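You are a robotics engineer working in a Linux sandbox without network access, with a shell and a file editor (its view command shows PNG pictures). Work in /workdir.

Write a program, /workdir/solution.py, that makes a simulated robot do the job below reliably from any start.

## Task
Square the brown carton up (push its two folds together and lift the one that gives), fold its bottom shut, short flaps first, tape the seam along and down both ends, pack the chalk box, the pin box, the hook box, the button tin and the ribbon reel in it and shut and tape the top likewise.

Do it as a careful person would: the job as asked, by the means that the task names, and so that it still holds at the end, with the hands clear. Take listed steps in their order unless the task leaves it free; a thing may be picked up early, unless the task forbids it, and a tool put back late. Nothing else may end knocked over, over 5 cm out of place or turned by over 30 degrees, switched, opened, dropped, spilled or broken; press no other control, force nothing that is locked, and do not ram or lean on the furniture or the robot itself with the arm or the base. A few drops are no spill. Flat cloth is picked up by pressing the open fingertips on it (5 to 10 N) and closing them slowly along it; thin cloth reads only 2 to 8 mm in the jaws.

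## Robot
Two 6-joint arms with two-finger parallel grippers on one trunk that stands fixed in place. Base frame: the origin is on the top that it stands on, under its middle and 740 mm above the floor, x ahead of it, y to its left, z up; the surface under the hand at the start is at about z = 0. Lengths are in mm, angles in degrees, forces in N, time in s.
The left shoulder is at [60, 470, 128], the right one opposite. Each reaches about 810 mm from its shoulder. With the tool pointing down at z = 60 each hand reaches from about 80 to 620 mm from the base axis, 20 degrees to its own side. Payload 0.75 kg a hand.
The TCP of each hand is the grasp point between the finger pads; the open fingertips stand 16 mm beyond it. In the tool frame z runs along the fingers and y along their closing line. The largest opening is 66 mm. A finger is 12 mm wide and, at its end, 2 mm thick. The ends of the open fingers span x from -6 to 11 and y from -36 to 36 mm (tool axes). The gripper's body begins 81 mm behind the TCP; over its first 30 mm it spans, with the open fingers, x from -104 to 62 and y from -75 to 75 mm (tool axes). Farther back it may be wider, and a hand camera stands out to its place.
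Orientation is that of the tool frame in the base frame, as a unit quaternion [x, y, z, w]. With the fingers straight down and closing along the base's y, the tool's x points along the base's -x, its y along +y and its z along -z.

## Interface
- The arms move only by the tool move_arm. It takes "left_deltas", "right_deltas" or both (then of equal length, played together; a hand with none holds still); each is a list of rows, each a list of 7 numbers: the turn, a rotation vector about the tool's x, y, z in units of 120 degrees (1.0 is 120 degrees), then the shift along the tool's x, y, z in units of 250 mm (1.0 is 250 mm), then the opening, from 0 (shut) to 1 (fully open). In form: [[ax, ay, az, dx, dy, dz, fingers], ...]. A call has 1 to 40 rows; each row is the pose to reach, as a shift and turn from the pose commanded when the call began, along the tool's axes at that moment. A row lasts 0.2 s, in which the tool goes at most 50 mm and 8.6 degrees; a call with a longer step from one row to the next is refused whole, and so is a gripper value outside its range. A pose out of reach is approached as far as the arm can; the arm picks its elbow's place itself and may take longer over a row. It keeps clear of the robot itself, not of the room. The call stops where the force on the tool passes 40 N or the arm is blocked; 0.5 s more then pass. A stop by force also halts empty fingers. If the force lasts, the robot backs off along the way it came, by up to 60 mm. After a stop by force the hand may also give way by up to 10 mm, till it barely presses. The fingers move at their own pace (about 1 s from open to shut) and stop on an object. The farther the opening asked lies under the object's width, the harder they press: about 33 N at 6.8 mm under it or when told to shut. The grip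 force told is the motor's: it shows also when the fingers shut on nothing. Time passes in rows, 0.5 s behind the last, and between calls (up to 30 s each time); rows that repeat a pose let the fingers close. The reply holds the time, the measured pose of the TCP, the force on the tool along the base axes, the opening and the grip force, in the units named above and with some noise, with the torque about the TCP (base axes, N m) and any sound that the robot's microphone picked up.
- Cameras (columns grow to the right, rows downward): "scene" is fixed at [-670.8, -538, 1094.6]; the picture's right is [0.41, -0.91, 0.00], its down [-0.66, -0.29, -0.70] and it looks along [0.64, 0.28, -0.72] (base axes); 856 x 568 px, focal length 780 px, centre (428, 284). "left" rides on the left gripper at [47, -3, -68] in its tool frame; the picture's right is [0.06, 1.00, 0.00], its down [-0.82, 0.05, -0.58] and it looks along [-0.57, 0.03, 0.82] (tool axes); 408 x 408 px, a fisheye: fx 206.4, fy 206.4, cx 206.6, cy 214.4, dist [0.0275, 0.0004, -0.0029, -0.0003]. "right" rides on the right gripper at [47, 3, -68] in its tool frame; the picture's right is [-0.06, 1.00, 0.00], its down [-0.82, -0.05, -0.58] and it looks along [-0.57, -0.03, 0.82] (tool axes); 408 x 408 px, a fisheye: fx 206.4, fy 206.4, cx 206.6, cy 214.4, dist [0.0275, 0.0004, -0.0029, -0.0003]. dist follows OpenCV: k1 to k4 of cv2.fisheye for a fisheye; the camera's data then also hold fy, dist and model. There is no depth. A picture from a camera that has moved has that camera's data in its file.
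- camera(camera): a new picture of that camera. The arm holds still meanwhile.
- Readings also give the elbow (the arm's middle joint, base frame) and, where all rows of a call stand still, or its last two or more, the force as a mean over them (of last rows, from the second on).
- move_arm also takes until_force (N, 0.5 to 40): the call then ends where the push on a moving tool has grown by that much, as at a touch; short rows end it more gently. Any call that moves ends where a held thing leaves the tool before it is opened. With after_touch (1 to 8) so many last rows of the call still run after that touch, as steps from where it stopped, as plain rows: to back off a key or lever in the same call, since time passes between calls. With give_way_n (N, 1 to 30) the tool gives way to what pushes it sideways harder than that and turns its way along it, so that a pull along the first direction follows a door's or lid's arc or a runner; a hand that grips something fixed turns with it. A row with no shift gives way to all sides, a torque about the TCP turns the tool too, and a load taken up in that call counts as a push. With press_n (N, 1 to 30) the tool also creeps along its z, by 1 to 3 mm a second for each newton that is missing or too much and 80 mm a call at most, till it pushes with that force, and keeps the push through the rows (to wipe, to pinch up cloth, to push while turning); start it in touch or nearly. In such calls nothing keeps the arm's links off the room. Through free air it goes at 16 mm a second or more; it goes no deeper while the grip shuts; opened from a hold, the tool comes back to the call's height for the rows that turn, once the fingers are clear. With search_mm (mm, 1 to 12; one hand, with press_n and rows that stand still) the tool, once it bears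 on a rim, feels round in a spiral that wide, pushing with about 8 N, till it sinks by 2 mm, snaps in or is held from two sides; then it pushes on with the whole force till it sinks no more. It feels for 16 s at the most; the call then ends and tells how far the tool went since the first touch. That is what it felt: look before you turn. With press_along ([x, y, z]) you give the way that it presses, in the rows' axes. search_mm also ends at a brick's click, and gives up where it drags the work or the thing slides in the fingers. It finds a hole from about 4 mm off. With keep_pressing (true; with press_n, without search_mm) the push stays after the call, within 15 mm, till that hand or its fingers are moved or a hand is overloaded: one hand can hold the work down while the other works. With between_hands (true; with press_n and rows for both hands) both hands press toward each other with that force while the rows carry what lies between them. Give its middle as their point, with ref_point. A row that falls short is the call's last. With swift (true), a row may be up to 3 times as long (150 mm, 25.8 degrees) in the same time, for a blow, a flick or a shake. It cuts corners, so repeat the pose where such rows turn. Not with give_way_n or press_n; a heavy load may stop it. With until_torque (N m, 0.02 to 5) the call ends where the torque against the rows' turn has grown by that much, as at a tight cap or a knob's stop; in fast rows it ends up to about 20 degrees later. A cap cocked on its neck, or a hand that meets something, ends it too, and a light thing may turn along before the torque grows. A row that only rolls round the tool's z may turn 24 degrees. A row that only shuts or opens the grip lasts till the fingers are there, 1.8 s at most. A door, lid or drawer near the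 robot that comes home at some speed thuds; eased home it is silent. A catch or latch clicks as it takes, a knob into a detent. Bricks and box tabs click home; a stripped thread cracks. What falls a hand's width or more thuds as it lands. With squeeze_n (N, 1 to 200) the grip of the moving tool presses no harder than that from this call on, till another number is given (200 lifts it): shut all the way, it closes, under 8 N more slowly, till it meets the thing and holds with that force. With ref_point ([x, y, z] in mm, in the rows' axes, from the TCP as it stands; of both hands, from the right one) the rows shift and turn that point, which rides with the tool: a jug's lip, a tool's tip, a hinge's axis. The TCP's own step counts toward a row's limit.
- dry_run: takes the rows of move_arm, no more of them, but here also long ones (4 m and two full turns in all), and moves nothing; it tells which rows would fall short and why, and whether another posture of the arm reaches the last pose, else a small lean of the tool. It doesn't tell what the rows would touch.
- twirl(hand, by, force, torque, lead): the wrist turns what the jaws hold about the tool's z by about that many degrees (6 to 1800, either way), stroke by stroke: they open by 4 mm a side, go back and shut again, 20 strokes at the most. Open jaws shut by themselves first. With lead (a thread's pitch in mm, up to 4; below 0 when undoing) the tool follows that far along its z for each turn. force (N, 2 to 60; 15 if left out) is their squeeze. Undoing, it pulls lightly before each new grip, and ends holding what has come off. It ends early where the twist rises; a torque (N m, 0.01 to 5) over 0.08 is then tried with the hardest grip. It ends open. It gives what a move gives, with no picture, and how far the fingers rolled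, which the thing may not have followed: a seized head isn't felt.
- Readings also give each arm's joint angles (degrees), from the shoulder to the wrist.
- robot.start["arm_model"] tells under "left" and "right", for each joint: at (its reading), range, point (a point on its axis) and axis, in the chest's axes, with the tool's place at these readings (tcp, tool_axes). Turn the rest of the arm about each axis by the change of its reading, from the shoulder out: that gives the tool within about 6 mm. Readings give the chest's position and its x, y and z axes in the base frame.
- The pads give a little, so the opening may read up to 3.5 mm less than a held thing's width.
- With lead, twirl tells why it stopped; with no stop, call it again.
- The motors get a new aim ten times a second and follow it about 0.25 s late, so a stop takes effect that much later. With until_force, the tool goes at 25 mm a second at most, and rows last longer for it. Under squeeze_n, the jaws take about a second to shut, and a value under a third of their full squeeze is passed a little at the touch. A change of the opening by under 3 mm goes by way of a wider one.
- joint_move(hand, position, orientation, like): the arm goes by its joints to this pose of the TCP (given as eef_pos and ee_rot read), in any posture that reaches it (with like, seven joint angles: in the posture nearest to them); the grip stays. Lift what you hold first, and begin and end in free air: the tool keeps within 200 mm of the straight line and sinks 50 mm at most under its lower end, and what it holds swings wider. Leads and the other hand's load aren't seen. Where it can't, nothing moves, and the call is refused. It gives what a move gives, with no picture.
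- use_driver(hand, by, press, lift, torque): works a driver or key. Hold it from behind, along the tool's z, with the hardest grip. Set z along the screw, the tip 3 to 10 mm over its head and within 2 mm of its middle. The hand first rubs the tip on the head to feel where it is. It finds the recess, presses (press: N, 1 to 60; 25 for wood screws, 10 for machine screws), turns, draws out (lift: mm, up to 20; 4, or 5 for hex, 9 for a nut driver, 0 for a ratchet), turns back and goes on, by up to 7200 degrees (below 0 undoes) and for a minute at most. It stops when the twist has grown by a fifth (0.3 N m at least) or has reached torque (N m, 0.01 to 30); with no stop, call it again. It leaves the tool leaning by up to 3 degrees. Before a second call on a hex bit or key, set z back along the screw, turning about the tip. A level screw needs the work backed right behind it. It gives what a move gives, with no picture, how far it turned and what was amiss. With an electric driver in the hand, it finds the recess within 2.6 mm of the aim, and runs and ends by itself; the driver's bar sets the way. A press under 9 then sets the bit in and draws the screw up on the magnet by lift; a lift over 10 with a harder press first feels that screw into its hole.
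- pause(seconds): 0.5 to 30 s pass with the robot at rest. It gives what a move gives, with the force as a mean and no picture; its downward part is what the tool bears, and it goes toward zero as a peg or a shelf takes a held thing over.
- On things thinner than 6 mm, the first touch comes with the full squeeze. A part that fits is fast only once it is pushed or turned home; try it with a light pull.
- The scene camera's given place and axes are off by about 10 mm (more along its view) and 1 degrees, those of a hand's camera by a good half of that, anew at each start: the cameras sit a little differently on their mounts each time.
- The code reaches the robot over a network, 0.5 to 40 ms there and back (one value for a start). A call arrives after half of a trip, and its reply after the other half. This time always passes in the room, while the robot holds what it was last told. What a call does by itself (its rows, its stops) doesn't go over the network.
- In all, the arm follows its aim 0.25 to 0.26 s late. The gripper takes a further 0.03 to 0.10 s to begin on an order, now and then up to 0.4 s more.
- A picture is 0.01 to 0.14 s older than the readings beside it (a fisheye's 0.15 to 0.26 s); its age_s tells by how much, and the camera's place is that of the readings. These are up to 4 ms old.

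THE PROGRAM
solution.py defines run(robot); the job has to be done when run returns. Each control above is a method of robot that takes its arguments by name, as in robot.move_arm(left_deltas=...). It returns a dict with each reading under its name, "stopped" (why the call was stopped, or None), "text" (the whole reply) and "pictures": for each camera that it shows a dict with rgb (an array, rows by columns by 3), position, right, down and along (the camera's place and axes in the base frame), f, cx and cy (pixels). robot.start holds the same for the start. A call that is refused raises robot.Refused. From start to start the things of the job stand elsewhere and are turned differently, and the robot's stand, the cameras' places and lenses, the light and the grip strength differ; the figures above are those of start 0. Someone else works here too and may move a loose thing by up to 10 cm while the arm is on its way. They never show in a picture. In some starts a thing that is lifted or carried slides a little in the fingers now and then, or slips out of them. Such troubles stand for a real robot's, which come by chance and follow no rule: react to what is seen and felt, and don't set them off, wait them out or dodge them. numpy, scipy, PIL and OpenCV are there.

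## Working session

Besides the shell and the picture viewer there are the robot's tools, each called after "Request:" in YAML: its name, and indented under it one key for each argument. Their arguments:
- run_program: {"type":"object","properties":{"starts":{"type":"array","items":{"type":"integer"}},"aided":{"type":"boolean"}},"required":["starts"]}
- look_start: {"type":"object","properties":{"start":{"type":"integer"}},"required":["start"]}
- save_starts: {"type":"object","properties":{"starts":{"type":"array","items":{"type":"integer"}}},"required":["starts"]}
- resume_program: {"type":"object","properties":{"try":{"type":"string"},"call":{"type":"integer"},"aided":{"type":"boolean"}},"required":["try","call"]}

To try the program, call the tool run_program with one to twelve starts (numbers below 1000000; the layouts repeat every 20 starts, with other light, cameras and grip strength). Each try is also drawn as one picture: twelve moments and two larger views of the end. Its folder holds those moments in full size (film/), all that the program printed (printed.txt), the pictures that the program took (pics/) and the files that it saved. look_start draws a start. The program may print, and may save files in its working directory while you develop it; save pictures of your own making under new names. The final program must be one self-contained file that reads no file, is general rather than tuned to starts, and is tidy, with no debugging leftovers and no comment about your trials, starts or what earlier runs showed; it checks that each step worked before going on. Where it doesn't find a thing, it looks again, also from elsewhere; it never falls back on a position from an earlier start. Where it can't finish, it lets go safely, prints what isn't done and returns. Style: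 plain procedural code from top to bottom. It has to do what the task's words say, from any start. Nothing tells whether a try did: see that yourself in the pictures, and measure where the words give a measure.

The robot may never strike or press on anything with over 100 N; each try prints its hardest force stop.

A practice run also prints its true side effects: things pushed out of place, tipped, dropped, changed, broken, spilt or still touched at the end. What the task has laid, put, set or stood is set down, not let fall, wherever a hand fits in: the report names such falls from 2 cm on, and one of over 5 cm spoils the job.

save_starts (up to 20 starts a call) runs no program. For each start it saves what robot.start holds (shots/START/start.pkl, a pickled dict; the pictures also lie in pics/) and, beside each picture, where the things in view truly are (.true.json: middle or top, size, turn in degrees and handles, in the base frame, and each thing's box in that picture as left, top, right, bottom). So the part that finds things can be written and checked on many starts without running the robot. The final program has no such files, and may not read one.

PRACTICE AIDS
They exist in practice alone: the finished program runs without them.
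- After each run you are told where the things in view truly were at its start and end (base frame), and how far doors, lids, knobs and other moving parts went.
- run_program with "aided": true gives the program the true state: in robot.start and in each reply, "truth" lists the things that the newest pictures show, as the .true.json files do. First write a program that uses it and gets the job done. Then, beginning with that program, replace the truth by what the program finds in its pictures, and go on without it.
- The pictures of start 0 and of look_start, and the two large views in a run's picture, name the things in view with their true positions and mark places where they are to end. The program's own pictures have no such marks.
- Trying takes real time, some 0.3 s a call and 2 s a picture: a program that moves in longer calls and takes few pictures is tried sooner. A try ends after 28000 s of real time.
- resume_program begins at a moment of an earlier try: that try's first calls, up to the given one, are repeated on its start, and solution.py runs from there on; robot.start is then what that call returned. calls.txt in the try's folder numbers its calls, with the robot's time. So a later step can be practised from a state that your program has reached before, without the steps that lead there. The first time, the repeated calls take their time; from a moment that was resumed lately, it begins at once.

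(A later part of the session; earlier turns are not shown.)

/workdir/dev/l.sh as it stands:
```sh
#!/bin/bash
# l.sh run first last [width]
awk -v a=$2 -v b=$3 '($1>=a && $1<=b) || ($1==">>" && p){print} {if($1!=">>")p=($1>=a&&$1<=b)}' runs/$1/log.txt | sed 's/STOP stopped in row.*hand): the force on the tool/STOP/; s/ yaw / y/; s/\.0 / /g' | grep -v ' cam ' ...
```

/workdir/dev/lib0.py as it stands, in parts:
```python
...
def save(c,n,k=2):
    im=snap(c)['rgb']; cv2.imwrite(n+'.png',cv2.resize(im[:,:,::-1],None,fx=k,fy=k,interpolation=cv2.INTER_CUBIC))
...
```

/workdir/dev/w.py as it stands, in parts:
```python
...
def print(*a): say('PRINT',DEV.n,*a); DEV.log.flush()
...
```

```bash
cd /workdir; cat src/p2.py
```

```text
# ---------------------------------------------------------------- finding a shape in pictures

View = namedtuple('View', 'p R hand focal centre dist hsv shades hidden')
Paint = namedtuple('Paint', 'hue spread saturation pale', defaults=[False])
Fit = namedtuple('Fit', 'pose values match')


def view_of(shot, hand):
    """A hand camera's picture, white-balanced on its grey parts. The black robot hides what is behind it."""
    rgb = cv2.GaussianBlur(shot['rgb'].astype(np.float32), (0, 0), 0.7)
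    top = rgb.max(axis=2)
    grey = rgb[(rgb.min(axis=2) > 0.78 * top) & (top > 70) & (top < 252)]
    white = np.median(grey, axis=0) if len(grey) > 500 else np.full(3, 150, np.float32)
    rgb *= 1 + (white.mean() / white - 1) * np.clip((258 - top[..., None]) / 20, 0, 1)
    light = rgb.mean(axis=2, keepdims=True)
    hsv = cv2.cvtColor(rgb, cv2.COLOR_RGB2HSV)
    black = (top < 75) & (np.ptp(rgb, axis=2) < 9 + 0.2 * top)
    return View(*camera_pose(shot), hand, np.array([shot['f'], shot['fy']]), np.array([shot['cx'], shot['cy']]), shot['dist'], hsv,
                np.dstack([(rgb - light) / (light + 25), 0.6 * np.log(light + 25)]),
                cv2.morphologyEx(black.astype(np.float32), cv2.MORPH_OPEN, np.ones((5, 5))))


def corrected(view, error):
    """The camera where it truly stands, given the errors of its arm."""
    mount = rig.mount[view.hand]
    R = view.R @ mount.R.T
    tool = bent(view.hand, Pose(view.p - R @ mount.p, R), error[:6])
    return view._replace(p=local(tool, *(mount.p + error[9:])), R=tool.R @ turn_by(error[6:9]) @ mount.R)


def fisheye(view, angle):
    return angle * np.polyval([*view.dist[::-1], 1], angle ** 2)


def project(view, points):
    ray = (points - view.p) @ view.R
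    aside = np.hypot(ray[..., 0], ray[..., 1]) + 1e-9
    return view.centre + view.focal * ray[..., :2] * (fisheye(view, np.arctan2(aside, ray[..., 2])) / aside)[..., None]


def improved(misfit, change, doubt, weight, blur):
    """One robust least-squares step for unknowns that are each doubted by so much. Also returns the misfit that remains."""
    gaps = misfit(change)
    slopes = np.array([(misfit(change + nudged) - gaps) * 100 for nudged in np.diag(doubt / 100)]).T
    step = np.zeros(len(doubt))
    for _ in range(6):
        trust = weight / (1 + ((gaps + slopes @ step) / blur) ** 2) ** 2 / max(1, blur / 2) ** 2
        step = -np.linalg.solve(slopes.T * trust @ slopes + np.eye(len(doubt)), slopes.T * trust @ gaps + change / doubt)
    return change + step * doubt, gaps + slopes @ step


def sample(image, pixels, outside=0.):
    flat = pixels.reshape(-1, pixels.shape[-2], 2).astype(np.float32)
    parts = [cv2.remap(image, flat[first:first + 30000], None, cv2.INTER_LINEAR, borderValue=outside)
             for first in range(0, len(flat), 30000)]
    return np.concatenate(parts).reshape(pixels.shape[:-1] + image.shape[2:])


def painted(view, paint):
    """1 where a picture has that colour, 0 where it has another and 0.5 where it is hidden."""
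    hue, saturation = view.hsv[..., 0], view.hsv[..., 1]
    share = (np.clip((paint.spread - np.abs(wrapped(hue - paint.hue))) / 4 + 0.5, 0, 1)
             * np.clip(3 * saturation / paint.saturation - 2, 0, 1))
    if paint.pale:
        share = np.maximum(share, np.clip(3 - saturation / 0.06, 0, 1))
    return np.where(view.hidden > 0, 0.5, share).astype(np.float32)


def rim_points(faces):
    """Points along the sides of convex faces, and the step from each to the next."""
    points, steps = [], []
    for face in faces:
        count = 40 // len(face)
        sides = np.roll(face, -1, axis=0) - face
        points.append((face + sides * (np.arange(count)[:, None, None] + 0.5) / count).reshape(-1, 3))
        steps.append(np.tile(sides / count, (count, 1)))
    return np.vstack(points), np.vstack(steps)


def first_hit(faces, eye, points):
    """How far towards each point a line of sight meets the nearest face: 1 at the point, infinite for none."""
    nearest = np.full(len(points), np.inf)
    for face in faces:
        normal = np.cross(face[1] - face[0], face[2] - face[1])
        share = (face[0] - eye) @ normal / ((points - eye) @ normal + 1e-9)
        inward = np.cross(normal, np.roll(face, -1, axis=0) - face)
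        inside = ((eye + share[:, None] * (points - eye)) @ inward.T >= (face * inward).sum(axis=1)).all(axis=1)
        nearest = np.where(inside & (share > 0), np.minimum(nearest, share), nearest)
    return nearest


def rims_from(eye, faces):
    """The rim points; across each a unit vector, outwards on the silhouette; which are visible, and which on the silhouette."""
    points, steps = rim_points(faces)
    across = np.cross(steps, points - eye)
    across /= np.linalg.norm(across, axis=1, keepdims=True) + 1e-9
    distance = np.linalg.norm(points - eye, axis=1)
    visible = first_hit(faces, eye, points) > 1 - 4 / distance
    ahead, behind = (np.isfinite(first_hit(faces, eye, points + across * side * distance[:, None] / 150)) for side in (1, -1))
    return points, np.where(ahead[:, None], -across, across), visible, visible & (ahead != behind)


def posed(pose, faces):
    return [pose.p + np.asarray(face, float) @ pose.R.T for face in faces]


def search(views, faces, paint, near, reach, swivel, step=10):
    """Tries level shifts and turns of a pose for that colour inside the shape's silhouette and another outside."""
    offsets = np.arange(-reach, reach + 1, step)
    shifts = np.array([[x, y, 0.] for x in offsets for y in offsets])
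    probes = []
    for view in views:
        points, outwards, _, silhouette = rims_from(view.p, posed(near, faces))
        points, outwards = points[silhouette], outwards[silhouette]
        inner = np.vstack([points - outwards * step * 0.8, (points + points.mean(axis=0)) / 2])
        probes.append((view, cv2.GaussianBlur(painted(view, paint), (0, 0), 2), inner - near.p, points + outwards * step - near.p))
    best = (-np.inf, near)
    for angle in np.arange(-swivel, swivel + 1, 6):
        R = turn(Z, angle)
        score = np.mean([sign * sample(mask, project(view, near.p + shifts[:, None] + part @ R.T), 0.5).mean(axis=1)
                         for view, mask, inner, outer in probes for sign, part in ((2, inner), (-2, outer))], axis=0)
        if score.max() > best[0]:
            best = (score.max(), Pose(near.p + shifts[score.argmax()], R @ near.R))
    return best[1]


def edges_near(view, mask, faces, blur):
    """For each rim point: the pixel of the likeliest edge across it, that direction, the edge's strength, and its weight."""
    points, across, visible, silhouette = rims_from(view.p, faces)
    pixels = project(view, points)
    along = project(view, points + rim_points(faces)[1] * 0.1) - pixels
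    spacing = np.linalg.norm(along, axis=1, keepdims=True) + 1e-9
    normal = along[:, ::-1] * [1, -1] / spacing
    normal *= np.sign(((project(view, points + across) - pixels) * normal).sum(axis=1, keepdims=True))
    offsets = np.arange(-2.5 * blur - 3, 2.5 * blur + 3.1, 0.5)
    lines = pixels[:, None] + normal[:, None] * offsets[:, None]
    shades, colour = sample(view.shades, lines), sample(mask, lines)
    strength = np.linalg.norm(shades[:, 8:-4] - shades[:, 4:-8], axis=2)
    strength = strength / (strength + 0.1)
    strength[silhouette] *= np.clip(0.4 + 0.8 * (colour[:, :-12] - colour[:, 12:]), 0.1, 1.2)[silhouette]
    hidden = cv2.dilate(sample(view.hidden, lines, 1.), np.ones((1, 13)))[:, 6:-6]
    score = strength * (hidden < 0.3) * np.exp(-0.5 * (offsets[6:-6] / blur) ** 2)
    peak = (strength >= cv2.dilate(strength, np.ones((1, 5)))) * score
    best = peak.argmax(axis=1)
    weight = (silhouette if blur > 5 else visible) * (hidden[:, hidden.shape[1] // 2] < 0.3) * np.minimum(1, 2 * spacing[:, 0])
    rows = np.arange(len(points))
    return lines[rows, best + 6], normal, peak[rows, best], weight


def refine(views, shape, paint, near, values=(), doubt=(), blurs=(9, 6, 4, 3, 2, 1.5, 1.5)):
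    """Lays a shape's rims on the pictures' edges by its level pose and its own values. The match is the share that fits."""
    def state(change):
        return Pose(near.p + level(change), turn(Z, change[2]) @ near.R), np.add(values, change[3:])

    def faces(change):
        pose, own = state(change)
        return posed(pose, shape(*own))

    def misfit(change):
        points = rim_points(faces(change))[0]
        return ((np.concatenate([project(view, points) for view in views]) - targets) * normals).sum(axis=1)

    masks = [painted(view, paint) for view in views]
    change = np.zeros(3 + len(values))
    for blur in blurs:
        found = [edges_near(view, mask, faces(change), blur) for view, mask in zip(views, masks)]
        targets, normals, strength, weight = map(np.concatenate, zip(*found))
        change, gaps = improved(misfit, change, np.array([40., 40., 20., *doubt]), weight * strength, blur)
    return Fit(*state(change), weight @ ((strength > 0.2) & (np.abs(gaps) < 1.5)) / (weight.sum() + 5))


def colour_patch(views, paint, near, reach):
    """The middle of the best lone patch of a colour, about as big as a fist, on the level of a point."""
    offsets = np.arange(-reach - 80, reach + 81, 4.)
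    grid = near + X * offsets[:, None, None] + Y * offsets[None, :, None]
    shares = np.array([sample(painted(view, paint), project(view, grid), 0.5) for view in views])
    share = (shares * (shares != 0.5)).sum(axis=0) / ((shares != 0.5).sum(axis=0) + 0.2)
    score = (cv2.GaussianBlur(share, (0, 0), 4) - 1.5 * cv2.GaussianBlur(share, (0, 0), 10))[20:-20, 20:-20]
    return grid[20:-20, 20:-20][np.unravel_index(score.argmax(), score.shape)]


# ---------------------------------------------------------------- measuring the arms' errors

# joint angles from which the hand cameras see the bench and the room, with the wrists turned every way
SURVEY = [(5, 5, 60, 35, 110, 20), (20, -10, 75, 25, 100, 45), (30, -15, 90, 40, 70, 60), (40, 10, 60, 0, 118, 140),
          (45, 15, 50, 20, 118, 70), (50, -10, 80, 0, 90, 0), (55, -10, 90, -40, 65, -30), (55, -5, 70, -30, 100, -70),
          (60, 10, 60, 10, 112, -40), (35, 5, 55, -20, 115, -40)]
ARM_DOUBT = np.array([0.7, 0.5, 0.5, 2.3, 1.8, 2., 0.5, 0.5, 0.5, 4., 4., 7.])


def look(hand):
    reply = rig.robot.camera(camera=hand)
    listen(reply)
    return corrected(view_of(reply['pictures'][hand], hand), rig.error[hand])


def landmarks(view):
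    """The picture's distinctive spots: their directions in the camera's axes and their descriptions."""
    grey = np.clip((view.shades[..., 3] - 1.95) * 175, 0, 255).astype(np.uint8)
    clear = (cv2.dilate(view.hidden, np.ones((7, 7))) == 0).astype(np.uint8)
    spots, marks = cv2.SIFT_create(700, contrastThreshold=0.02, enable_precise_upscale=True).detectAndCompute(grey, clear)
    flat = (np.array([spot.pt for spot in spots]) - view.centre) / view.focal
    radius, angles = np.linalg.norm(flat, axis=1) + 1e-9, np.linspace(0, 1.6, 400)
    angle = np.interp(radius, fisheye(view, angles), angles)
    return np.column_stack([flat * (np.sin(angle) / radius)[:, None], np.cos(angle)]), np.sqrt(marks / marks.sum(axis=1, keepdims=True))


def shared_landmarks(views):
    """For each spot that shows in two pictures: the numbers of the pictures, and its direction in each."""
    found = [landmarks(view) for view in views]
    pairs, directions = [], []
    for i, j in combinations(range(len(views)), 2):
        (rays, marks), (other_rays, other_marks) = found[i], found[j]
        one, other, baseline = rays @ views[i].R.T, other_rays @ views[j].R.T, unit(views[j].p - views[i].p)
        plane = np.cross(baseline, one)
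        may_meet = ((np.abs(plane @ other.T) < 0.2 * np.linalg.norm(plane, axis=1, keepdims=True))
                    & ((one @ baseline)[:, None] > other @ baseline - 0.2) & (one @ other.T > 0))
        unlike = np.sqrt(np.abs(2 - 2 * may_meet * (marks @ other_marks.T)))
        best, (least, second) = unlike.argmin(axis=1), np.partition(unlike, 1, axis=1)[:, :2].T
        sure = (least < np.minimum(0.75 * second, 0.45)) & (unlike.argmin(axis=0)[best] == np.arange(len(best)))
        pairs += [(i, j)] * sure.sum()
        directions += zip(rays[sure], other_rays[best[sure]])
    return np.array(pairs), np.array(directions)


def arm_errors(views):
    """The errors under which the lines of sight to shared spots meet, and how many of them then do."""
    pairs, directions = shared_landmarks(views)

    def misfit(change):
        cameras = [corrected(view, change[:12] if view.hand == LEFT else change[12:]) for view in views]
        places, axes = np.array([camera.p for camera in cameras])[pairs], np.array([camera.R for camera in cameras])[pairs]
        rays = np.einsum('nvij,nvj->nvi', axes, directions)
        planes = np.cross((places[:, 1] - places[:, 0])[:, None], rays)
        return views[0].focal[0] * (planes[:, 0] * rays[:, 1]).sum(axis=1) / np.linalg.norm(planes, axis=(1, 2))

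    change = np.zeros(24)
    for blur in (20, 12, 8, 5, 3, 2, 1.5, 1, 0.7, 0.7):
        change, gaps = improved(misfit, change, np.tile(ARM_DOUBT, 2), 0.6, blur)
    return {LEFT: change[:12], RIGHT: change[12:]}, np.abs(gaps) < 1


def calibrate():
    """Finds the errors of the joints and camera mounts from a look round."""
    nudge(RIGHT, Z * (345 - rig.aim[RIGHT].p[2]))
    views = []
    for change in (0, [-4, 0, 0, 5, -8, -15]):
        for q in SURVEY:
            swing(**{hand: pose_for(hand, np.add(q, change)) for hand in SHOULDER}, hold=2)
            views += [look(hand) for hand in SHOULDER]
        errors, met = arm_errors(views)
        if met.sum() > 1000 and met.mean() > 0.5:
            rig.error = errors
            rig.aim = {hand: bent(hand, pose, errors[hand][:6]) for hand, pose in rig.aim.items()}
            return
    raise Trouble('the pictures do not tell where the hands truly are')


# ---------------------------------------------------------------- the things

HALF_LENGTH, HALF_WIDTH, FLAP = 114., 79., 75.  # the carton from outside
BOTTOM_UP, UPRIGHT = 121., 48.  # height of the walls' middle
SHORT_CREASE, LONG_CREASE, LID = 41.5, 45.5, 49.  # above the walls' middle
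UP, SHUT = (0, 0, 0, 0), (88, 88, 92, 92)  # angles of the left, right, far and near flap
FLAP_STATES = [UP, (-40, -40, 0, 0), (-40, -40, 45, 45), (-40, -40, 92, 92), (50, 50, 92, 92), SHUT]
BOARD = np.array([135., 100., 12.])  # half length, half width, height
GUN_HEIGHT = 29.
GUN_GRIP = 50.  # ahead of the handle's middle; a drooping gun then comes to rest with its handle under the hand's bracket
HUB, ROLLER = np.array([131., 26.5, 0.]), np.array([236., -34., GUN_HEIGHT])  # from the middle of the gun's handle
GUN_PLATE = np.array([[57., -14., 1.], [240., -35., 1.], [161., 42., 1.], [57., 42., 1.]])
BROWN, RED, GUN_COLOURS = Paint(33, 14, 0.2), Paint(0, 15, 0.25), Paint(18, 30, 0.6)
Item = namedtuple('Item', 'length width height round paint')
ITEMS = {'chalk box': Item(62., 55., 28., False, Paint(52, 10, 0.2)), 'button tin': Item(56., 56., 28., True, RED),
         'hook box': Item(60., 45., 25., False, Paint(145, 30, 0.15)), 'ribbon reel': Item(56., 56., 28., True, Paint(318, 28, 0.17, pale=True)),
         'pin box': Item(66., 42., 22., False, Paint(215, 25, 0.2))}


def oblong(first, last, half_width, *heights):
    return [np.array([[first, -half_width, z], [last, -half_width, z], [last, half_width, z], [first, half_width, z]]) for z in heights]


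def disc(centre, radius, *heights):
    return [np.array([[centre[0] + radius * cos(angle), centre[1] + radius * sin(angle), z] for angle in range(0, 360, 18)])
            for z in heights]


def board_shape():
    return oblong(-BOARD[0], BOARD[0], BOARD[1], 0, BOARD[2])


def item_shape(size):
    if size.round:
        return disc(Z, size.width / 2, 0, size.height)
    return oblong(-size.length / 2, size.length / 2, size.width / 2, 0, size.height)


def gun_shape(neck=70):
    """The red hub and handle, then the roll of tape."""
    return disc(HUB, 37.3, 54.3) + oblong(-60, neck, 11, 20, 38) + disc(HUB, 53.5, 4, 54)


def sleeve_shape(angle):
    """The carton lying on a long wall, its short walls at an angle to it."""
    lean = 150 * np.array([cos(angle), 0, sin(angle)]) + Z * 4
    ends = np.array([[-112., 0, 2], [112., 0, 2]])
    ring = [ends[0], ends[1], ends[1] + lean, ends[0] + lean, ends[0]]
    return [np.array([one - Y * 119, other - Y * 119, other + Y * 119, one + Y * 119]) for one, other in zip(ring, ring[1:])]


def carton_shape(middle, shear, left, right, far, near):
    """The standing carton with its upper flaps at these angles: 0 is upright and 90 shut."""
    across = np.array([sin(shear), cos(shear), 0])
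    faces = []
    for out, along, crease, angle in ((across * 78, X * 113, LONG_CREASE, left), (-across * 78, X * 113, LONG_CREASE, right),
                                      (X * 113, across * 78, SHORT_CREASE, far), (-X * 113, across * 78, SHORT_CREASE, near)):
        top, inwards = out + Z * (middle + crease + 1), -unit(out - unit(along) * (out @ unit(along)))
        faces.append(np.array([out - along, out + along, top + along, top - along]))
        tip, along = top + (FLAP + 1) * (Z * cos(angle) + inwards * sin(angle)), along - unit(along) * 4
        faces.append(np.array([top - along, top + along, tip + along, tip - along]))
    return faces


def fit_board(views, near, reach, swivel):
    return refine(views, board_shape, BROWN, search(views, board_shape(), BROWN, near, reach, swivel))


def refine_item(views, name, near):
    return refine(views, lambda: item_shape(ITEMS[name]), ITEMS[name].paint, near, blurs=(5, 4, 3, 2, 1.5, 1.5))


def fit_item(views, name, near, reach):
    """Finds it by its colour, which its sides may lack in the shade."""
    size = ITEMS[name]
    shape, colour = item_shape(size), size.paint._replace(pale=False)
    starts = [Pose(colour_patch(views, colour, near.p + Z * size.height, reach) - Z * size.height, near.R)]
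    if not size.round:
        found = [search(views, faces, colour, starts[0], 16, 90, 4) for faces in (shape, shape[1:])]
        starts = [Pose(pose.p, turn(Z, angle) @ pose.R) for pose in found for angle in (0, 90)]
    return max((refine_item(views, name, pose) for pose in starts), key=lambda fit: fit.match)


def fit_sleeve(views, near, reach, swivel, angles):
    return max((refine(views, sleeve_shape, BROWN, search(views, sleeve_shape(angle), BROWN, near, reach, swivel), [angle], [angle / 8])
                for angle in angles), key=lambda fit: fit.match)


def fit_carton(views, near, reach, swivel, middle, flaps):
    def shape(*values):
        return carton_shape(middle, *values)

    return max((refine(views, shape, BROWN, search(views, shape(shear, *flaps), BROWN, near, reach, swivel), [shear, *flaps], [4, 10, 10, 10, 10])
                for shear in ((0, -12, 12) if flaps[2] < 45 else (0,))), key=lambda fit: fit.match)


def flap_angle(views, fit, middle, flap):
    """A flap's fitted angle, or quite another if its free rims clearly lie on edges only there."""
    masks, rims = [painted(view, BROWN) for view in views], 80 * flap + 40 + np.flatnonzero(np.arange(40) % 4)

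    def support(angle):
        faces = posed(fit.pose, carton_shape(middle, *np.where(np.arange(5) == flap + 1, angle, fit.values)))
        strength, weight = np.hstack([np.array(edges_near(view, mask, faces, 1.5)[2:])[:, rims] for view, mask in zip(views, masks)])
        return (strength @ weight + 2) / (weight.sum() + 8)

    fitted = fit.values[flap + 1]
    if support(fitted) > 0.43:
        return fitted
    other = max(range(-66, 130, 3), key=support)
    return other if support(other) > max(0.42, support(fitted) + 0.13) else fitted


def fit_gun(views, near, reach, swivel):
    """It should lie hub up. After a fall it may lie on its hub, with its steel plate hiding all of the roll but one side."""
    def share(paint, pose, face):
        return sample(painted(views[0], paint), project(views[0], *posed(pose, face))).mean()

    def with_handle(fit):
        return fit._replace(match=fit.match - 0.4 * (1 - share(RED, fit.pose, [np.linspace([-50, 0, 30], [40, 0, 30], 10)])))

    hub = placed(*local(near, *HUB)[:2], yaw_of(near))
    for window in (1.5 * reach, min(180, 3 * swivel), 10), (12, 6, 4):
        hub = search(views, [face - HUB for face in gun_shape()[:3]], RED, hub, *window)
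    fits = [with_handle(refine(views, gun_shape, RED, shifted(hub, -hub.R @ HUB), blurs=(4, 3, 3, 2, 2, 1.5, 1.5)))]
    if fits[0].match < 0.6:
        faces, plate = [GUN_PLATE] + oblong(-60, 57, 11, 22, 46) + disc(HUB, 53.5, 4, 54), GUN_COLOURS._replace(saturation=0.35)
        handle = search(views, oblong(-60, 57, 11, 34), RED, placed(*near.p[:2], yaw_of(near)), 1.5 * reach, min(90, 2 * swivel), 7)
        for angle in (0, 180):
            fit = refine(views, lambda: faces, GUN_COLOURS, Pose(handle.p + Z * 56, turn(Z, angle) @ handle.R @ turn(X, 180)))
            roll, steel = share(plate, fit.pose, disc(HUB + Y * 34, 12, 4)), share(plate, fit.pose, disc(HUB - Y * 14, 18, 1))
            fits.append(with_handle(fit._replace(match=fit.match + 0.3 * (roll - 2 * steel) - 0.1)))
    return max(fits, key=lambda fit: fit.match)


def gun_grasp(gun):
    ahead = gun.R[:, 0]
    return Pose(local(gun, GUN_GRIP, 0, GUN_HEIGHT), slanted(ahead, 39, ahead))


def fit_grip(view, tool):
    """The held gun's pose in the tool's frame. It may have drooped round the fingertips, or slid between them."""
    lying = placed(0, 0, 0)
    grasp = gun_grasp(lying)

    def drooped(angle, rise):
        return Pose(grasp.p + Z * rise - turn(Y, angle) @ grasp.p, turn(Y, angle))

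    view = view._replace(**chained(grasp, inverse(tool), view)._asdict())
    best = max((refine([view], lambda *own: posed(drooped(*own), gun_shape(100)), GUN_COLOURS, lying, [angle, 0], [8, 4],
                       (20, 14, 9, 6, 4, 3, 2, 2)) for angle in (0, 7, 14)), key=lambda fit: fit.match)
    return best._replace(pose=chained(inverse(grasp), best.pose, drooped(*best.values)))


# ---------------------------------------------------------------- looking

def viewpoint(hand, target, distance, slant, aside=0, camera_side=None):
    """A tool pose that looks at a point, slanted away from the shoulder as near to the wish as the arm allows, and from aside."""
    back = unit(level(SHOULDER[hand] - target))
    ahead = np.cross(Z, back) * MIRROR[hand]
    poses = []
    for change in sorted(range(-40, 41, 5), key=abs):
        R = pointing(-Z - back * tan(slant + change) - ahead * tan(aside), back if camera_side is None else camera_side)
        poses.append(Pose(target - R[:, 2] * distance, R))
    return max(poses, key=lambda pose: min(joint_room(hand, pose), 9))


def look_from(**poses):
    for hand in poses:
        rig.opening[hand] = FULL_OPENING
    swing(**poses, hold=2)
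    return [look(hand) for hand in poses]


def see(name, take, fit, near, sure=True):
    """Fits a thing to pictures taken of its likely place. Where it isn't there, it searches widely and looks from elsewhere."""
    for aside in (0, 10, -8, 16, 4):
        views = take(near, aside)
        found = fit(views, near, 40, 18) if sure else None
        if not sure or found.match < 0.65:
            wide = fit(views, near, 150, 60 if sure else 90)
            found = wide if not sure or wide.match > found.match + 0.1 else found
        if found.match > 0.5 and apart(found.pose, near)[0] < 70:
            return found, views
        if found.match > 0.4:
            near, sure = found.pose, True
    raise Trouble(f'the {name} is not to be seen')


def look_down_on(place, aside, distance=300):
    """Two pictures by the left hand, as a shiny top may glare in one."""
    return (look_from(left=viewpoint(LEFT, place.p, distance, -10, aside))
            + look_from(left=viewpoint(LEFT, place.p, distance, 10, aside + 15, X + Y)))


def on_board(board, point):
    return (np.abs((point - board.p) @ board.R)[:2] < BOARD[:2]).all()


def item_fitter(name, board):
    def fit(views, place, reach, swivel=0):
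        item = fit_item(views, name, Pose(level(place.p) + Z * BOARD[2], place.R), reach)
        return item if on_board(board, item.pose.p) else fit_item(views, name, shifted(item.pose, -Z * BOARD[2]), 20)
    return fit


def see_item(name, near, board):
    return see(name, lambda place, aside: look_down_on(place, aside, 220), item_fitter(name, board), near)[0].pose


def moved(view, items):
    """Those of the items that a picture clearly shows elsewhere, with their new poses."""
    fits = {name: fit_item([view], name, item, 100) for name, item in items.items()}
    return {name: fit.pose for name, fit in fits.items() if fit.match > 0.55 and apart(fit.pose, items[name])[0] > 15
            and fit.match > refine_item([view], name, items[name]).match + 0.2}


def see_goods(near, names, sure=True):
    """The board, and the named items on or beside it."""
    found, views = see('board', look_down_on, fit_board, near, sure)
    board, items = alike(found.pose, near), {}
    for name in names:
        found = item_fitter(name, board)(views, board, 240)
        items[name] = found.pose if found.match > 0.5 else see_item(name, found.pose if found.match > 0.3 else board, board)
    return board, items


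def see_sleeve(near, angles, sure=True):
    """The lying carton, and the angle to which it is open."""
    def take(place, aside):
        spot = local(place, 60, 0, 70 * sin(angles[0]))
        return look_from(right=viewpoint(RIGHT, spot, 310, 0, aside, -X))

    found, _ = see('carton', take, lambda *where: fit_sleeve(*where, angles), near, sure)
    return found.pose, found.values[0]


def look_at_carton(middle, hands):
    def take(place, aside):
        return look_from(**{hand: viewpoint(hand, local(place, z=middle + 40), 280, 30, aside + 10) for hand in hands})
    return take


def see_carton(near, middle, flaps, hands=(LEFT, RIGHT)):
    """The standing carton, and the angles of its flaps, which need not be the expected ones."""
    def fit(*where):
        expected = fit_carton(*where, middle, flaps)
        others = [fit_carton(*where, middle, state) for state in FLAP_STATES if expected.match < 0.55]
        return max([expected] + others, key=lambda one: one.match)

    found, views = see('carton', look_at_carton(middle, hands), fit, near)
    in_sight = 4 if found.values[2] < 40 else 2
    return found.pose, np.array([flap_angle(views, found, middle, flap) for flap in range(in_sight)] + list(SHUT[in_sight:]))


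def see_taped(near, middle, hands=(LEFT, RIGHT)):
    """The shut carton, and whether tape shows all along its seam, in a fuller colour than the flaps beside it."""
    def shape(shear):
        return carton_shape(middle, shear, *SHUT)[::2] + oblong(-113, 113, 78, middle + LID - 2) + oblong(-113, 113, 24, middle + LID - 1)

    def fit(views, *where):
        return refine(views, shape, BROWN, search(views, shape(0), BROWN, *where), [0], [4])

    def fullness(view, offsets):
        spots = np.array([[local(found.pose, a, b, middle + LID) for b in offsets] for a in range(-95, 96, 19)])
        return sample(view.hsv[..., 1], project(view, spots)).mean(axis=1)

    found, views = see('carton', look_at_carton(middle, hands), fit, near)
    return found.pose, np.max([fullness(view, (-8, 0, 8)) - fullness(view, (-52, -44, 44, 52)) for view in views], axis=0).min() > 0.05


def see_gun(near, sure=True):
    def take(place, aside):
        return look_from(right=viewpoint(RIGHT, local(place, 100), 270, 0, aside))

    return see('tape gun', take, fit_gun, near, sure)[0].pose


def see_grip(known=None):
    """The held gun's pose in the tool's frame."""
    for _ in range(3):
        found = fit_grip(look(RIGHT), pose_of(RIGHT))
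        if found.match > 0.42:
            return found.pose
        if known and width_of(RIGHT) > 15:
            return known
        nudge(RIGHT, Z * 15, hold=2)
    raise Trouble('the tape gun is not in the hand')


def lies_in(box, name):
    """Whether an item's colour shows inside the carton."""
    view, = look_from(left=Pose(local(box, 0, 10, 215), slanted(-box.R[:, 1], 8, box.R[:, 1])))
    grid = box.p + np.array([[x, y, 55] for x in range(-104, 105, 4) for y in range(-72, 73, 4)]) @ box.R.T
    return (sample(painted(view, ITEMS[name].paint._replace(pale=False)), project(view, grid)) > 0.7).sum() > 12
```

```bash
cd /workdir; cat dev/w.py | head -120; ls runs/076_start140
```

```text
# ================================================================ DEV WRAPPER
import pickle, traceback
DEV = SimpleNamespace(label=[], calls=[], pics=[], truth={}, seen={}, n=0, log=open('log.txt', 'w'), scene=1, fits=[], fix=0, taped=False)
_STD=('time_s','left_eef','left_ee_','left_con','left_ft','left_wid','left_grip','left_joint','left_elb','right_eef','right_ee_','right_con','right_ft','right_wid','right_grip','right_joint','right_elb','chest','left_mean','right_mean','stops so far','stopped in','left joints','right joints')
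MP={'brown carton':('centre',(0,0,-77)),'brown carton back wall':('centre',(0,0,77)),'brown carton left wall':('centre',(-112,0,0)),'brown carton right wall':('centre',(112,0,0))}
for _e,_s in (('top',1),('bottom',-1)):
    for _n,_p in (('front',(0,45.5,-77)),('back',(0,45.5,77)),('left',(-112,41.5,0)),('right',(112,41.5,0))): MP[f'brown carton {_n} {_e} flap']=('pivot',(_p[0],_p[1]*_s,_p[2]))
def _I(v): return ','.join(str(int(round(x))) for x in v)
def cpose(T):
    A=[];B=[]
    for n,(k,p) in MP.items():
        if n in T and k in T[n]: A.append(p); B.append(T[n][k])
    A=np.array(A,float);B=np.array(B,float); R=Rotation.align_vectors(B-B.mean(0),A-A.mean(0))[0].as_matrix()
    return B.mean(0)-R@A.mean(0),R
def cstate(T):
    s=' '.join(f"{n[13]}{n.split()[-2][0].upper() if 'flap' in n else 'W'}={t['now']:.0f}" for n,t in sorted(T.items()) if 'now' in t and n[13:] not in('back wall','right wall') and abs(t['now'])>3 or n=='brown carton left wall')
    w=T.get('brown carton left wall',{}).get('now',0)
    try:
        if abs(w-90)<12:
            c,R=cpose(T); s=f"c {_I(c)} yaw {wrapped(heading(R[:,0]),180):.0f} v {_I(R[:,1]*100)} "+s
        elif 'brown carton inside' in T:
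            t=T['brown carton inside']; s=f"in {_I(t['top'])} yaw {t['yaw']} "+s
    except Exception: pass
    return s
def say(*a):
    s=' '.join(str(x) for x in a); DEV.log.write('>> '+s+'\n')
import builtins
def print(*a): say('PRINT',DEV.n,*a); DEV.log.flush()
class Spy:
    def __init__(s, robot): s.r=robot; s.start=robot.start; s.Refused=robot.Refused
    def __getattr__(s, name):
        fn=getattr(s.r,name)
        def w(**k):
            r=fn(**k); DEV.n+=1; T={t['name']:t for t in r.get('truth',[])}; lab='/'.join(DEV.label)
            if name=='dry_run': DEV.log.write(f"{DEV.n} {lab} dry {r['text'][:200]}\n"); return r
            DEV.truth=T
            if name=='camera':
                DEV.seen.update(T); DEV.pics.append(dict(n=DEV.n,label=lab,cam=k['camera'],pic=r['pictures'][k['camera']],truth=T,read={a:b for a,b in rig.reading.items() if a not in('pictures','truth','text')}))
                DEV.log.write(f"{DEV.n} {lab} cam {k['camera']} {cstate(T)} {[l for l in r['text'].splitlines() if 'heard' in l] or ''}\n")
                return r
            e=' // '.join(l for l in r['text'].split('\n') if not l.startswith(_STD))
            hs=''
            for h in (LEFT,RIGHT):
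                if h+'_deltas' in k or name=='pause':
                    p=bent(h,Pose(np.array(r[h+'_eef_pos']),Rotation.from_quat(r[h+'_ee_rot']).as_matrix()),rig.error[h][:6]).p; hs+=f" {h[0]} {_I(p)} e {_I(p-rig.aim[h].p)} F {_I(r[h+'_contact_force'])} w{r[h+'_width']:.0f} |"
            if 'slide_board' in lab and 'trimmings board' in T: hs+=f" B {_I(T['trimmings board']['centre'][:2])} {T['trimmings board']['yaw']:.0f}"
            DEV.log.write(f"{DEV.n} {DEV.label[-1] if DEV.label else ''} t{r['time_s']:.0f}{hs} {cstate(T)} {'STOP '+r['stopped'][:60] if r['stopped'] else ''} {e[:160]}\n"); DEV.log.flush()
            if (r['stopped'] and 'until_force' not in k) or 'reach' in e or 'leant' in e or 'thud' in e: say(f'!{DEV.n}',lab,r['stopped'],e[:250])
            DEV.calls.append(dict(n=DEV.n,label=lab,aim={h:tuple(v) for h,v in rig.aim.items()},opening=dict(rig.opening),taken={h:tuple(v) for h,v in rig.taken.items()},home=rig.gun_home and tuple(rig.gun_home),read={a:b for a,b in r.items() if a!='pictures'}))
            return r
        return w
def scene(tag=''):
    """a scene picture, which also makes the truth list full"""
    if DEV.scene: DEV.label.append('scene'+tag); rig.robot.camera(camera='scene'); DEV.label.pop()
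def tsleeve(T):
    N=lambda n:T.get('brown carton '+n)
    w=N('left wall')['now'] if N('left wall') else 180-N('back wall')['now'] if N('back wall') else N('right wall')['now']
    if N('inside'): t=N('inside'); P=placed(*t['top'][:2],t['yaw']); return shifted(P,P.R[:,1]*40),w
    t=N('back wall'); P=placed(*t['centre'][:2],heading(t['axis'])+90)
    if P.R[1,0]>0: P=placed(*P.p[:2],yaw_of(P)+180)
    return shifted(P,-P.R[:,0]*150*cos(w)),w
def tcarton(T):
    c,R=cpose(T); P=alike(placed(c[0],c[1],heading(R[:,0])),WORK); end='bottom' if c[2]>90 else 'top'
    ang={}
    for n in('front','back','left','right'):
        t=T.get(f'brown carton {n} {end} flap'); loc=P.R.T@R@np.array(MP[f'brown carton {n} top flap'][1])*[1,1,0]
        key=('left' if loc[1]>0 else 'right') if n in('front','back') else ('far' if loc[0]>0 else 'near')
        ang[key]=t['now'] if t else np.nan
    return P,np.array([ang[k] for k in('left','right','far','near')])
def tthing(T,name):
    if name=='board': t=T['trimmings board']; return placed(*t['centre'][:2],t['yaw'])
    if name=='tape gun': t=T['red tape gun']; return placed(*t['handles'][0][:2],t['yaw'])
    t=T[name]; return shifted(placed(*t['centre'][:2],t['yaw']),Z*round(t['foot_top_z'][0]/12)*12)
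def gun_now(T,b):
    t=T['red tape gun']; H=np.array(t['handles'][0]); e=unit(np.array(t['centre'])-H); y=unit(np.cross(-b,e)); k=np.arctan2(17,94)
    Xg=e*np.cos(k)-y*np.sin(k); Yg=e*np.sin(k)+y*np.cos(k); return H+236*Xg-34*Yg,Xg
#ENDHELP
def end_views(box, middle):
    """The far end as the left hand sees it, and the near end as the right one does."""
    far = Pose(local(box, 185, 95, middle + 90), slanted(-Y, 10, unit(Y + 0.5 * X)))
    near = Pose(local(box, -225, -85, middle + 90), slanted(Y, 10, -unit(Y + 0.5 * X)))
    swing(left=shifted(far, Z * 90 - X * 40 + Y * 40), right=shifted(near, Z * 90 + X * 60 - Y * 50))
    views = look_from(left=far, right=near)
    swing(left=shifted(far, Z * 90 - X * 40 + Y * 40), right=shifted(near, Z * 90 + X * 60 - Y * 50))
    return views
def seen_now(n):
    T=dict(DEV.truth)
    for e in DEV.pics[-n:]: T.update(e['truth'])
    return T
def note(*a): DEV.log.write('>> '+' '.join(str(x) for x in a)+'\n')
def _err(P,Q,rnd=False): return np.r_[(P.p-Q.p)[:2],0 if rnd else wrapped(yaw_of(P)-yaw_of(Q),180)]
_see=see
def see(name,take,fit,near,sure=True):
    n0=len(DEV.pics); DEV.fits.append(dict(name=name,call=DEV.n,n0=n0,near=tuple(near),sure=sure,label='/'.join(DEV.label)))
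    try: f,views=_see(name,take,fit,near,sure)
    except Trouble:
        if not DEV.fix or not rig.robot.start.get('truth'): raise
        say('  NOT SEEN',name); f,views=Fit(Pose(near.p+X*999,near.R),np.zeros(5),0),take(near,0)
    DEV.fits[-1].update(n1=len(DEV.pics),nv=len(views),fit=(tuple(f.pose),f.values,f.match))
    try:
        T=seen_now(len(views)); tv=[]
        if name!='carton': P=tthing(T,name)
        elif 'see_sleeve' in DEV.label: P,w=tsleeve(T); tv=[w]
        else: P,ang=tcarton(T); tv=np.r_[T.get('brown carton left wall',{'now':90})['now']-90,ang]
        e=_err(f.pose,P,name in ITEMS and ITEMS[name].round); bad=np.linalg.norm(e[:2])>(18 if name=='tape gun' else 11) or abs(e[2])>5
        (say if bad else note)(f"  {DEV.n} see {name} err {_I(e)} m{f.match:.2f} pics {len(DEV.pics)-n0} val {_I(f.values)} true {' '.join(f'{x:.0f}' for x in tv)}"+' BAD'*int(bad))
        if bad and DEV.fix: f=Fit(P if name=='tape gun' or 'see_sleeve' in DEV.label else alike(P,near),np.nan_to_num(tv),1)
    except Exception as x: note('  no truth',name,f'm{f.match:.2f}',repr(x))
    return f,views
_fit_item=fit_item
def fit_item(views,name,near,reach):
    f=_fit_item(views,name,near,reach)
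    try:
        P=tthing(seen_now(len(views)),name); e=_err(f.pose,P,ITEMS[name].round); bad=(np.linalg.norm(e[:2])>9 or abs(e[2])>6)
        (say if bad and f.match>0.5 else note)(f"  {DEV.n} item {name} err {_I(e)} m{f.match:.2f}"+' BAD'*int(bad))
    except Exception: pass
    return f
_fit_grip=fit_grip
def fit_grip(view,tool):
calls.pkl
calls.txt
film
film.png
fits.pkl
log.txt
pics
pics.pkl
printed.txt
rig.pkl
solution.py
```

```bash
cd /workdir; sed -n 120,200p dev/w.py | cut -c1-220; sed -n '150,156p' runs/076_start143/calls.txt | cut -c1-260; ls runs/076_start143/pics | wc -l; ls runs/076_start143/film; df -h /workdir | tail -1
```

```text
def fit_grip(view,tool):
    f=_fit_grip(view,tool)
    try:
        G=chained(tool,f.pose); t=seen_now(1)['red tape gun']
        note(f'  {DEV.n} grip m{f.match:.2f} val',_I(f.values),'roller',_I(local(f.pose,*ROLLER)),'err',_I(local(G,94,17,29)-t['centre']),'roller err',_I(local(G,*ROLLER)-gun_now(seen_now(1),-G.R[:,2])[0]))
    except Exception as x: note('no grip truth',repr(x))
    return f
_see_carton=see_carton
def see_carton(*a,**k):
    r=_see_carton(*a,**k); note('  flaps',_I(r[1])); return r
_see_taped=see_taped
def see_taped(*a,**k):
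    r=_see_taped(*a,**k); note('covered',r[1])
    if DEV.taped: DEV.taped=False; end_views(r[0],a[1])
    return r
_tape_seam=tape_seam
def tape_seam(*a):
    r=_tape_seam(*a); DEV.taped=True; note('whole',r); return r
_calibrate=calibrate
def calibrate():
    _calibrate(); note('cal',*[np.round(e,1).tolist() for e in rig.error.values()]); save_rig()
def save_rig(): pickle.dump(({h:tuple(m) for h,m in rig.mount.items()},rig.error),open('rig.pkl','wb'))
def resume(run,n):
    """state of the program after call n of an earlier run"""
    m,rig.error=pickle.load(open(f'/workdir/runs/{run}/rig.pkl','rb')); rig.mount={h:Pose(*v) for h,v in m.items()}; save_rig()
    c=[c for c in pickle.load(open(f'/workdir/runs/{run}/calls.pkl','rb')) if c['n']<=n][-1]
    rig.aim={h:Pose(*v) for h,v in c['aim'].items()}; rig.opening=c['opening']; DEV.n=n; rig.taken={h:Pose(*v) for h,v in c.get('taken',{}).items()}; rig.gun_home=c.get('home') and Pose(*c['home'])
_lies_in=lies_in
def lies_in(box,name):
    r=_lies_in(box,name); t=seen_now(1).get(name); q=None if t is None else (np.array(t['centre'])-box.p)@box.R
    true=q is not None and abs(q[0])<110 and abs(q[1])<75
    (note if r==true else say)(f'  {DEV.n} lies_in {name} {r} true {true}',None if q is None else _I(q),None if t is None else t.get('yaw'),t and t.get('foot_top_z'))
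    return true if DEV.fix and rig.robot.start.get('truth') else r
def _wrap(name,loud):
    fn=globals()[name]
    def w(*a,**k):
        DEV.label.append(name+(':'+a[0].split()[0] if a and isinstance(a[0],str) and a[0] in ITEMS else '')); n0=DEV.n
        try: r=fn(*a,**k)
        finally: lab=DEV.label.pop()
        if loud>1: scene(lab)
        if loud: note(f"{n0+1}-{DEV.n} {lab} t{rig.reading['time_s']:.0f}",cstate(DEV.truth))
        return r
    globals()[name]=w
for _n in 'calibrate drag slide see_goods see_sleeve see_carton see_taped see_gun see_grip see_item squeeze_folds lift_fold bring_sleeve slide_board take_gun put_back fetch_gun stow_gun gun_in_place pick end_views withdr
    if _n in globals(): _wrap(_n,0)
for _n in 'open_sleeve overbend push_past_pole stand_on_top fold_short_flaps spread_long_flaps bring_to_work fold_long_flaps hold_long_flaps tape_seam turn_over slide_carton place'.split():
    if _n in globals(): _wrap(_n,2)
_run=run
def run(robot):
    try:
        if 'trial' in globals():
            spy=Spy(robot); spy.start=dict(robot.start); spy.start['pictures']={**{h:dict(right=X,down=Y,along=Z,position=Z) for h in SHOULDER},**robot.start.get('pictures',{})}
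            connect(spy); DEV.truth={t['name']:t for t in robot.start.get('truth',[])}; trial()
        else: _run(Spy(robot))
    except BaseException: say('CRASH',traceback.format_exc()[-900:])
    finally:
        pickle.dump([dict(e,pic=dict(e['pic'],rgb=cv2.imencode('.webp',np.ascontiguousarray(e['pic']['rgb']),[cv2.IMWRITE_WEBP_QUALITY,101])[1])) for e in DEV.pics[20*('trial' not in globals()):]],open('pics.pkl','wb'));
150 233.1 s camera
151 233.2 s camera
152 237.0 s move_arm
153 238.3 s move_arm
154 239.3 s move_arm
155 240.6 s move_arm
156 243.1 s move_arm
136
00_0s.png
01_24s.png
02_61s.png
03_84s.png
04_112s.png
05_142s.png
06_186s.png
07_233s.png
08_297s.png
09_381s.png
10_503s.png
11_584s.png
/dev/vda        252G  8.3G   73G  11% /
```

```bash
cd /workdir; dev/l.sh 076_start143 255 285 150; echo; dev/l.sh 076_start172 172 190 150
```

```text
255 take_gun t516 r 122,-706,68 e 1,1,-5 F 0,0,1 w58 | c 203,-20,121 y13 v 0,1,-100 lW=86  
256 take_gun t518 r 121,-708,28 e 0,0,-41 F 0,0,1 w58 | c 203,-20,121 y13 v 0,1,-100 lW=86  
257 take_gun t519 r 121,-707,28 e 0,0,0 F 1,0,1 w58 | c 203,-20,121 y13 v 0,1,-100 lW=86  
258 take_gun t522 r 121,-707,28 e 0,1,-1 F 0,-1,2 w22 | c 203,-20,121 y13 v 0,1,-100 lW=86  
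259 take_gun t525 r 121,-704,134 e 0,3,105 F -1,0,0 w0 | c 203,-20,121 y13 v 0,1,-100 lW=86 STOP stopped in row 10 (right hand): the held thing left t
>> !259 take_gun stopped in row 10 (right hand): the held thing left the tool; the commanded pose is now the measured one 
>> PRINT 259 Setback: a thing has slipped from the right hand.
260 withdraw t526 r 121,-704,134 e 0,0,0 F 0,0,0 w14 | c 203,-20,121 y13 v 0,1,-100 lW=86  
261 withdraw t528 r 121,-705,245 e -1,-1,111 F 0,-1,-1 w14 | c 203,-20,121 y13 v 0,1,-100 lW=86  
262 withdraw t529 r 120,-705,246 e -1,-1,-4 F -1,-1,-2 w14 | c 203,-20,121 y13 v 0,1,-100 lW=86  
>> gun 35,-775,29 c 129,-759,29 -1 side 18 leaflet None
264 see_gun t534 r 149,-679,268 e 28,24,18 F -1,1,-1 w66 | c 203,-20,121 y13 v 0,1,-100 lW=86  
266 see_gun t541 r 95,-782,264 e -55,-102,-6 F 1,2,-2 w66 | c 203,-20,121 y13 v 0,1,-100 lW=86  
>>   267 see tape gun err 6,3,1 m0.85 pics 2 val  true 
268 fetch_gun t545 r 17,-774,143 e -78,10,-123 F 1,-2,2 w66 | c 203,-20,121 y13 v 0,1,-100 lW=86  
269 fetch_gun t546 r 16,-773,69 e 1,-1,-77 F 1,0,1 w66 | c 203,-20,121 y13 v 0,1,-100 lW=86  
270 fetch_gun t547 r 16,-772,65 e 0,1,-4 F 1,0,1 w66 | c 203,-20,121 y13 v 0,1,-100 lW=86  
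271 fetch_gun t548 r 16,-774,27 e 0,-1,-39 F -1,-1,1 w66 | c 203,-20,121 y13 v 0,1,-100 lW=86  
272 fetch_gun t549 r 16,-772,25 e 0,2,-2 F 0,-1,1 w66 | c 203,-20,121 y13 v 0,1,-100 lW=86  
273 fetch_gun t553 r 15,-771,23 e -1,1,-3 F 0,-1,2 w22 | c 203,-20,121 y13 v 0,1,-100 lW=86  
274 fetch_gun t559 r 206,-673,290 e 191,100,264 F 1,-3,2 w6 | c 203,-20,121 y13 v 0,1,-100 lW=86 STOP stopped in row 26 (right hand): the held thing l
>> !274 gun_in_place/fetch_gun stopped in row 26 (right hand): the held thing left the tool; the commanded pose is now the measured one 
>> PRINT 274 Setback: stopped in row 26 (right hand): the held thing left the tool; the commanded pose is now the measured one.
275 withdraw t560 r 206,-673,289 e 0,0,-1 F 1,0,1 w20 | c 203,-20,121 y13 v 0,1,-100 lW=86  
276 withdraw t561 r 205,-671,308 e -2,2,19 F -1,2,-3 w20 | c 203,-20,121 y13 v 0,1,-100 lW=86  
277 withdraw t562 r 205,-671,309 e -1,2,-1 F -1,1,-2 w20 | c 203,-20,121 y13 v 0,1,-100 lW=86  
278 see_gun t566 r 150,-680,270 e -57,-7,-40 F 1,-2,0 w66 | c 203,-20,121 y13 v 0,1,-100 lW=86  
280 see_gun t573 r 120,-703,264 e -30,-23,-6 F 1,2,-2 w66 | c 203,-20,121 y13 v 0,1,-100 lW=86  
>>   281 see tape gun err 6,5,0 m0.84 pics 2 val  true 
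282 fetch_gun t578 r 172,-559,147 e 51,145,-119 F 1,-1,1 w66 | c 203,-20,121 y13 v 0,1,-100 lW=86  
283 fetch_gun t580 r 172,-560,95 e 0,-1,-51 F 0,1,2 w66 | c 203,-20,121 y13 v 0,1,-100 lW=86  right hand out of reach, approached as far as the arm ca
>> !283 gun_in_place/fetch_gun None right hand out of reach, approached as far as the arm can: row 3 (row 3: the arm would meet the robot's body; shor
>> PRINT 283 Setback: a place is out of reach.
284 withdraw t581 r 172,-559,95 e 0,0,0 F -1,-1,1 w66 | c 203,-20,121 y13 v 0,1,-100 lW=86  
285 withdraw t583 r 170,-558,246 e -2,1,151 F -1,0,-1 w66 | c 203,-20,121 y13 v 0,1,-100 lW=86  

172 withdraw t319 r 136,-686,264 e 0,0,0 F 0,-2,0 w66 | c 207,-19,122 y10 v 1,0,-100 lW=78  
173 withdraw t320 r 135,-685,283 e -1,2,18 F 0,1,-2 w66 | c 207,-19,122 y10 v 1,0,-100 lW=78  
174 withdraw t320 r 135,-684,284 e -1,2,-1 F 0,2,-2 w66 | c 207,-19,122 y10 v 1,0,-100 lW=78  
175 see_gun t325 r 337,-277,265 e 201,409,-20 F 0,0,1 w66 | c 205,-16,122 y7 v 0,-1,-100 lW=78  
177 see_gun t332 r 437,-368,257 e 101,-91,-13 F -4,0,-2 w66 | c 208,-17,121 y10 v 2,1,-100 lW=78  
>>   178 see tape gun err 9,2,1 m0.89 pics 2 val  true 
179 fetch_gun t336 r 461,-443,145 e 21,-74,-121 F 1,1,2 w66 | c 208,-17,121 y10 v 2,1,-100 lW=78  
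180 fetch_gun t337 r 460,-446,64 e 0,-2,-82 F 1,0,2 w66 | c 208,-17,121 y10 v 2,1,-100 lW=78  
181 fetch_gun t338 r 460,-445,63 e 0,1,-1 F 2,0,1 w66 | c 208,-17,121 y10 v 2,1,-100 lW=78  
182 fetch_gun t339 r 464,-445,29 e 3,-1,-37 F 0,0,4 w66 | c 208,-17,121 y10 v 2,1,-100 lW=78  
183 fetch_gun t340 r 460,-445,23 e -4,0,-6 F 1,0,1 w66 | c 208,-17,121 y10 v 2,1,-100 lW=78  
184 fetch_gun t344 r 458,-445,22 e -3,-1,-4 F -1,1,3 w22 | c 208,-17,121 y10 v 2,1,-100 lW=78  
185 fetch_gun t350 r 311,-323,292 e -150,122,266 F 1,1,1 w10 | c 206,-17,121 y9 v 1,0,-100 lW=78 STOP stopped in row 26 (right hand): the held thing l
>> !185 gun_in_place/fetch_gun stopped in row 26 (right hand): the held thing left the tool; the commanded pose is now the measured one 
>> PRINT 185 Setback: stopped in row 26 (right hand): the held thing left the tool; the commanded pose is now the measured one.
186 withdraw t351 r 311,-323,291 e 0,0,-1 F 1,1,2 w24 | c 206,-17,121 y9 v 1,0,-100 lW=78  
187 withdraw t352 r 310,-324,308 e -1,-1,16 F -1,-1,-2 w24 | c 206,-17,121 y10 v 1,1,-100 lW=78  
188 withdraw t353 r 310,-324,308 e -1,-1,-4 F -2,-1,-3 w24 | c 206,-17,121 y10 v 1,1,-100 lW=78  
189 see_gun t358 r 153,-682,265 e -159,-359,-47 F 1,-2,2 w66 | c 208,-18,121 y12 v 1,1,-100 lW=78  
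```

```bash
cd /workdir; python3 - <<'E'
from PIL import Image
import glob
ims=[]
for s in (145,156,157,147):
    f=sorted(glob.glob(f'runs/076_start{s}/film/*.png'))[-1]; im=Image.open(f).convert('RGB'); print(f,im.size); ims.append(im.resize((640,int(640*im.size[1]/im.size[0]))))
W,H=ims[0].size
o=Image.new('RGB',(2*W,2*H))
for i,im in enumerate(ims): o.paste(im,((i%2)*W,(i//2)*H))
o.save('dev/tmp_ends.png')
E
grep -hE '>> (case|let go|gun|recovered)' runs/076_start147/log.txt
```

```text
runs/076_start145/film/11_662s.png (640, 400)
runs/076_start156/film/11_827s.png (640, 400)
runs/076_start157/film/11_680s.png (640, 400)
runs/076_start147/film/11_559s.png (640, 400)
>> case out 23
>> let go at 326,-507,379
>> gun 3,-658,187 c 92,-633,164 5.0 side 17 leaflet None
>> recovered False
>> gun 370,-835,21 c 281,-802,27 170.0 side -17 leaflet 406,-312,133
```

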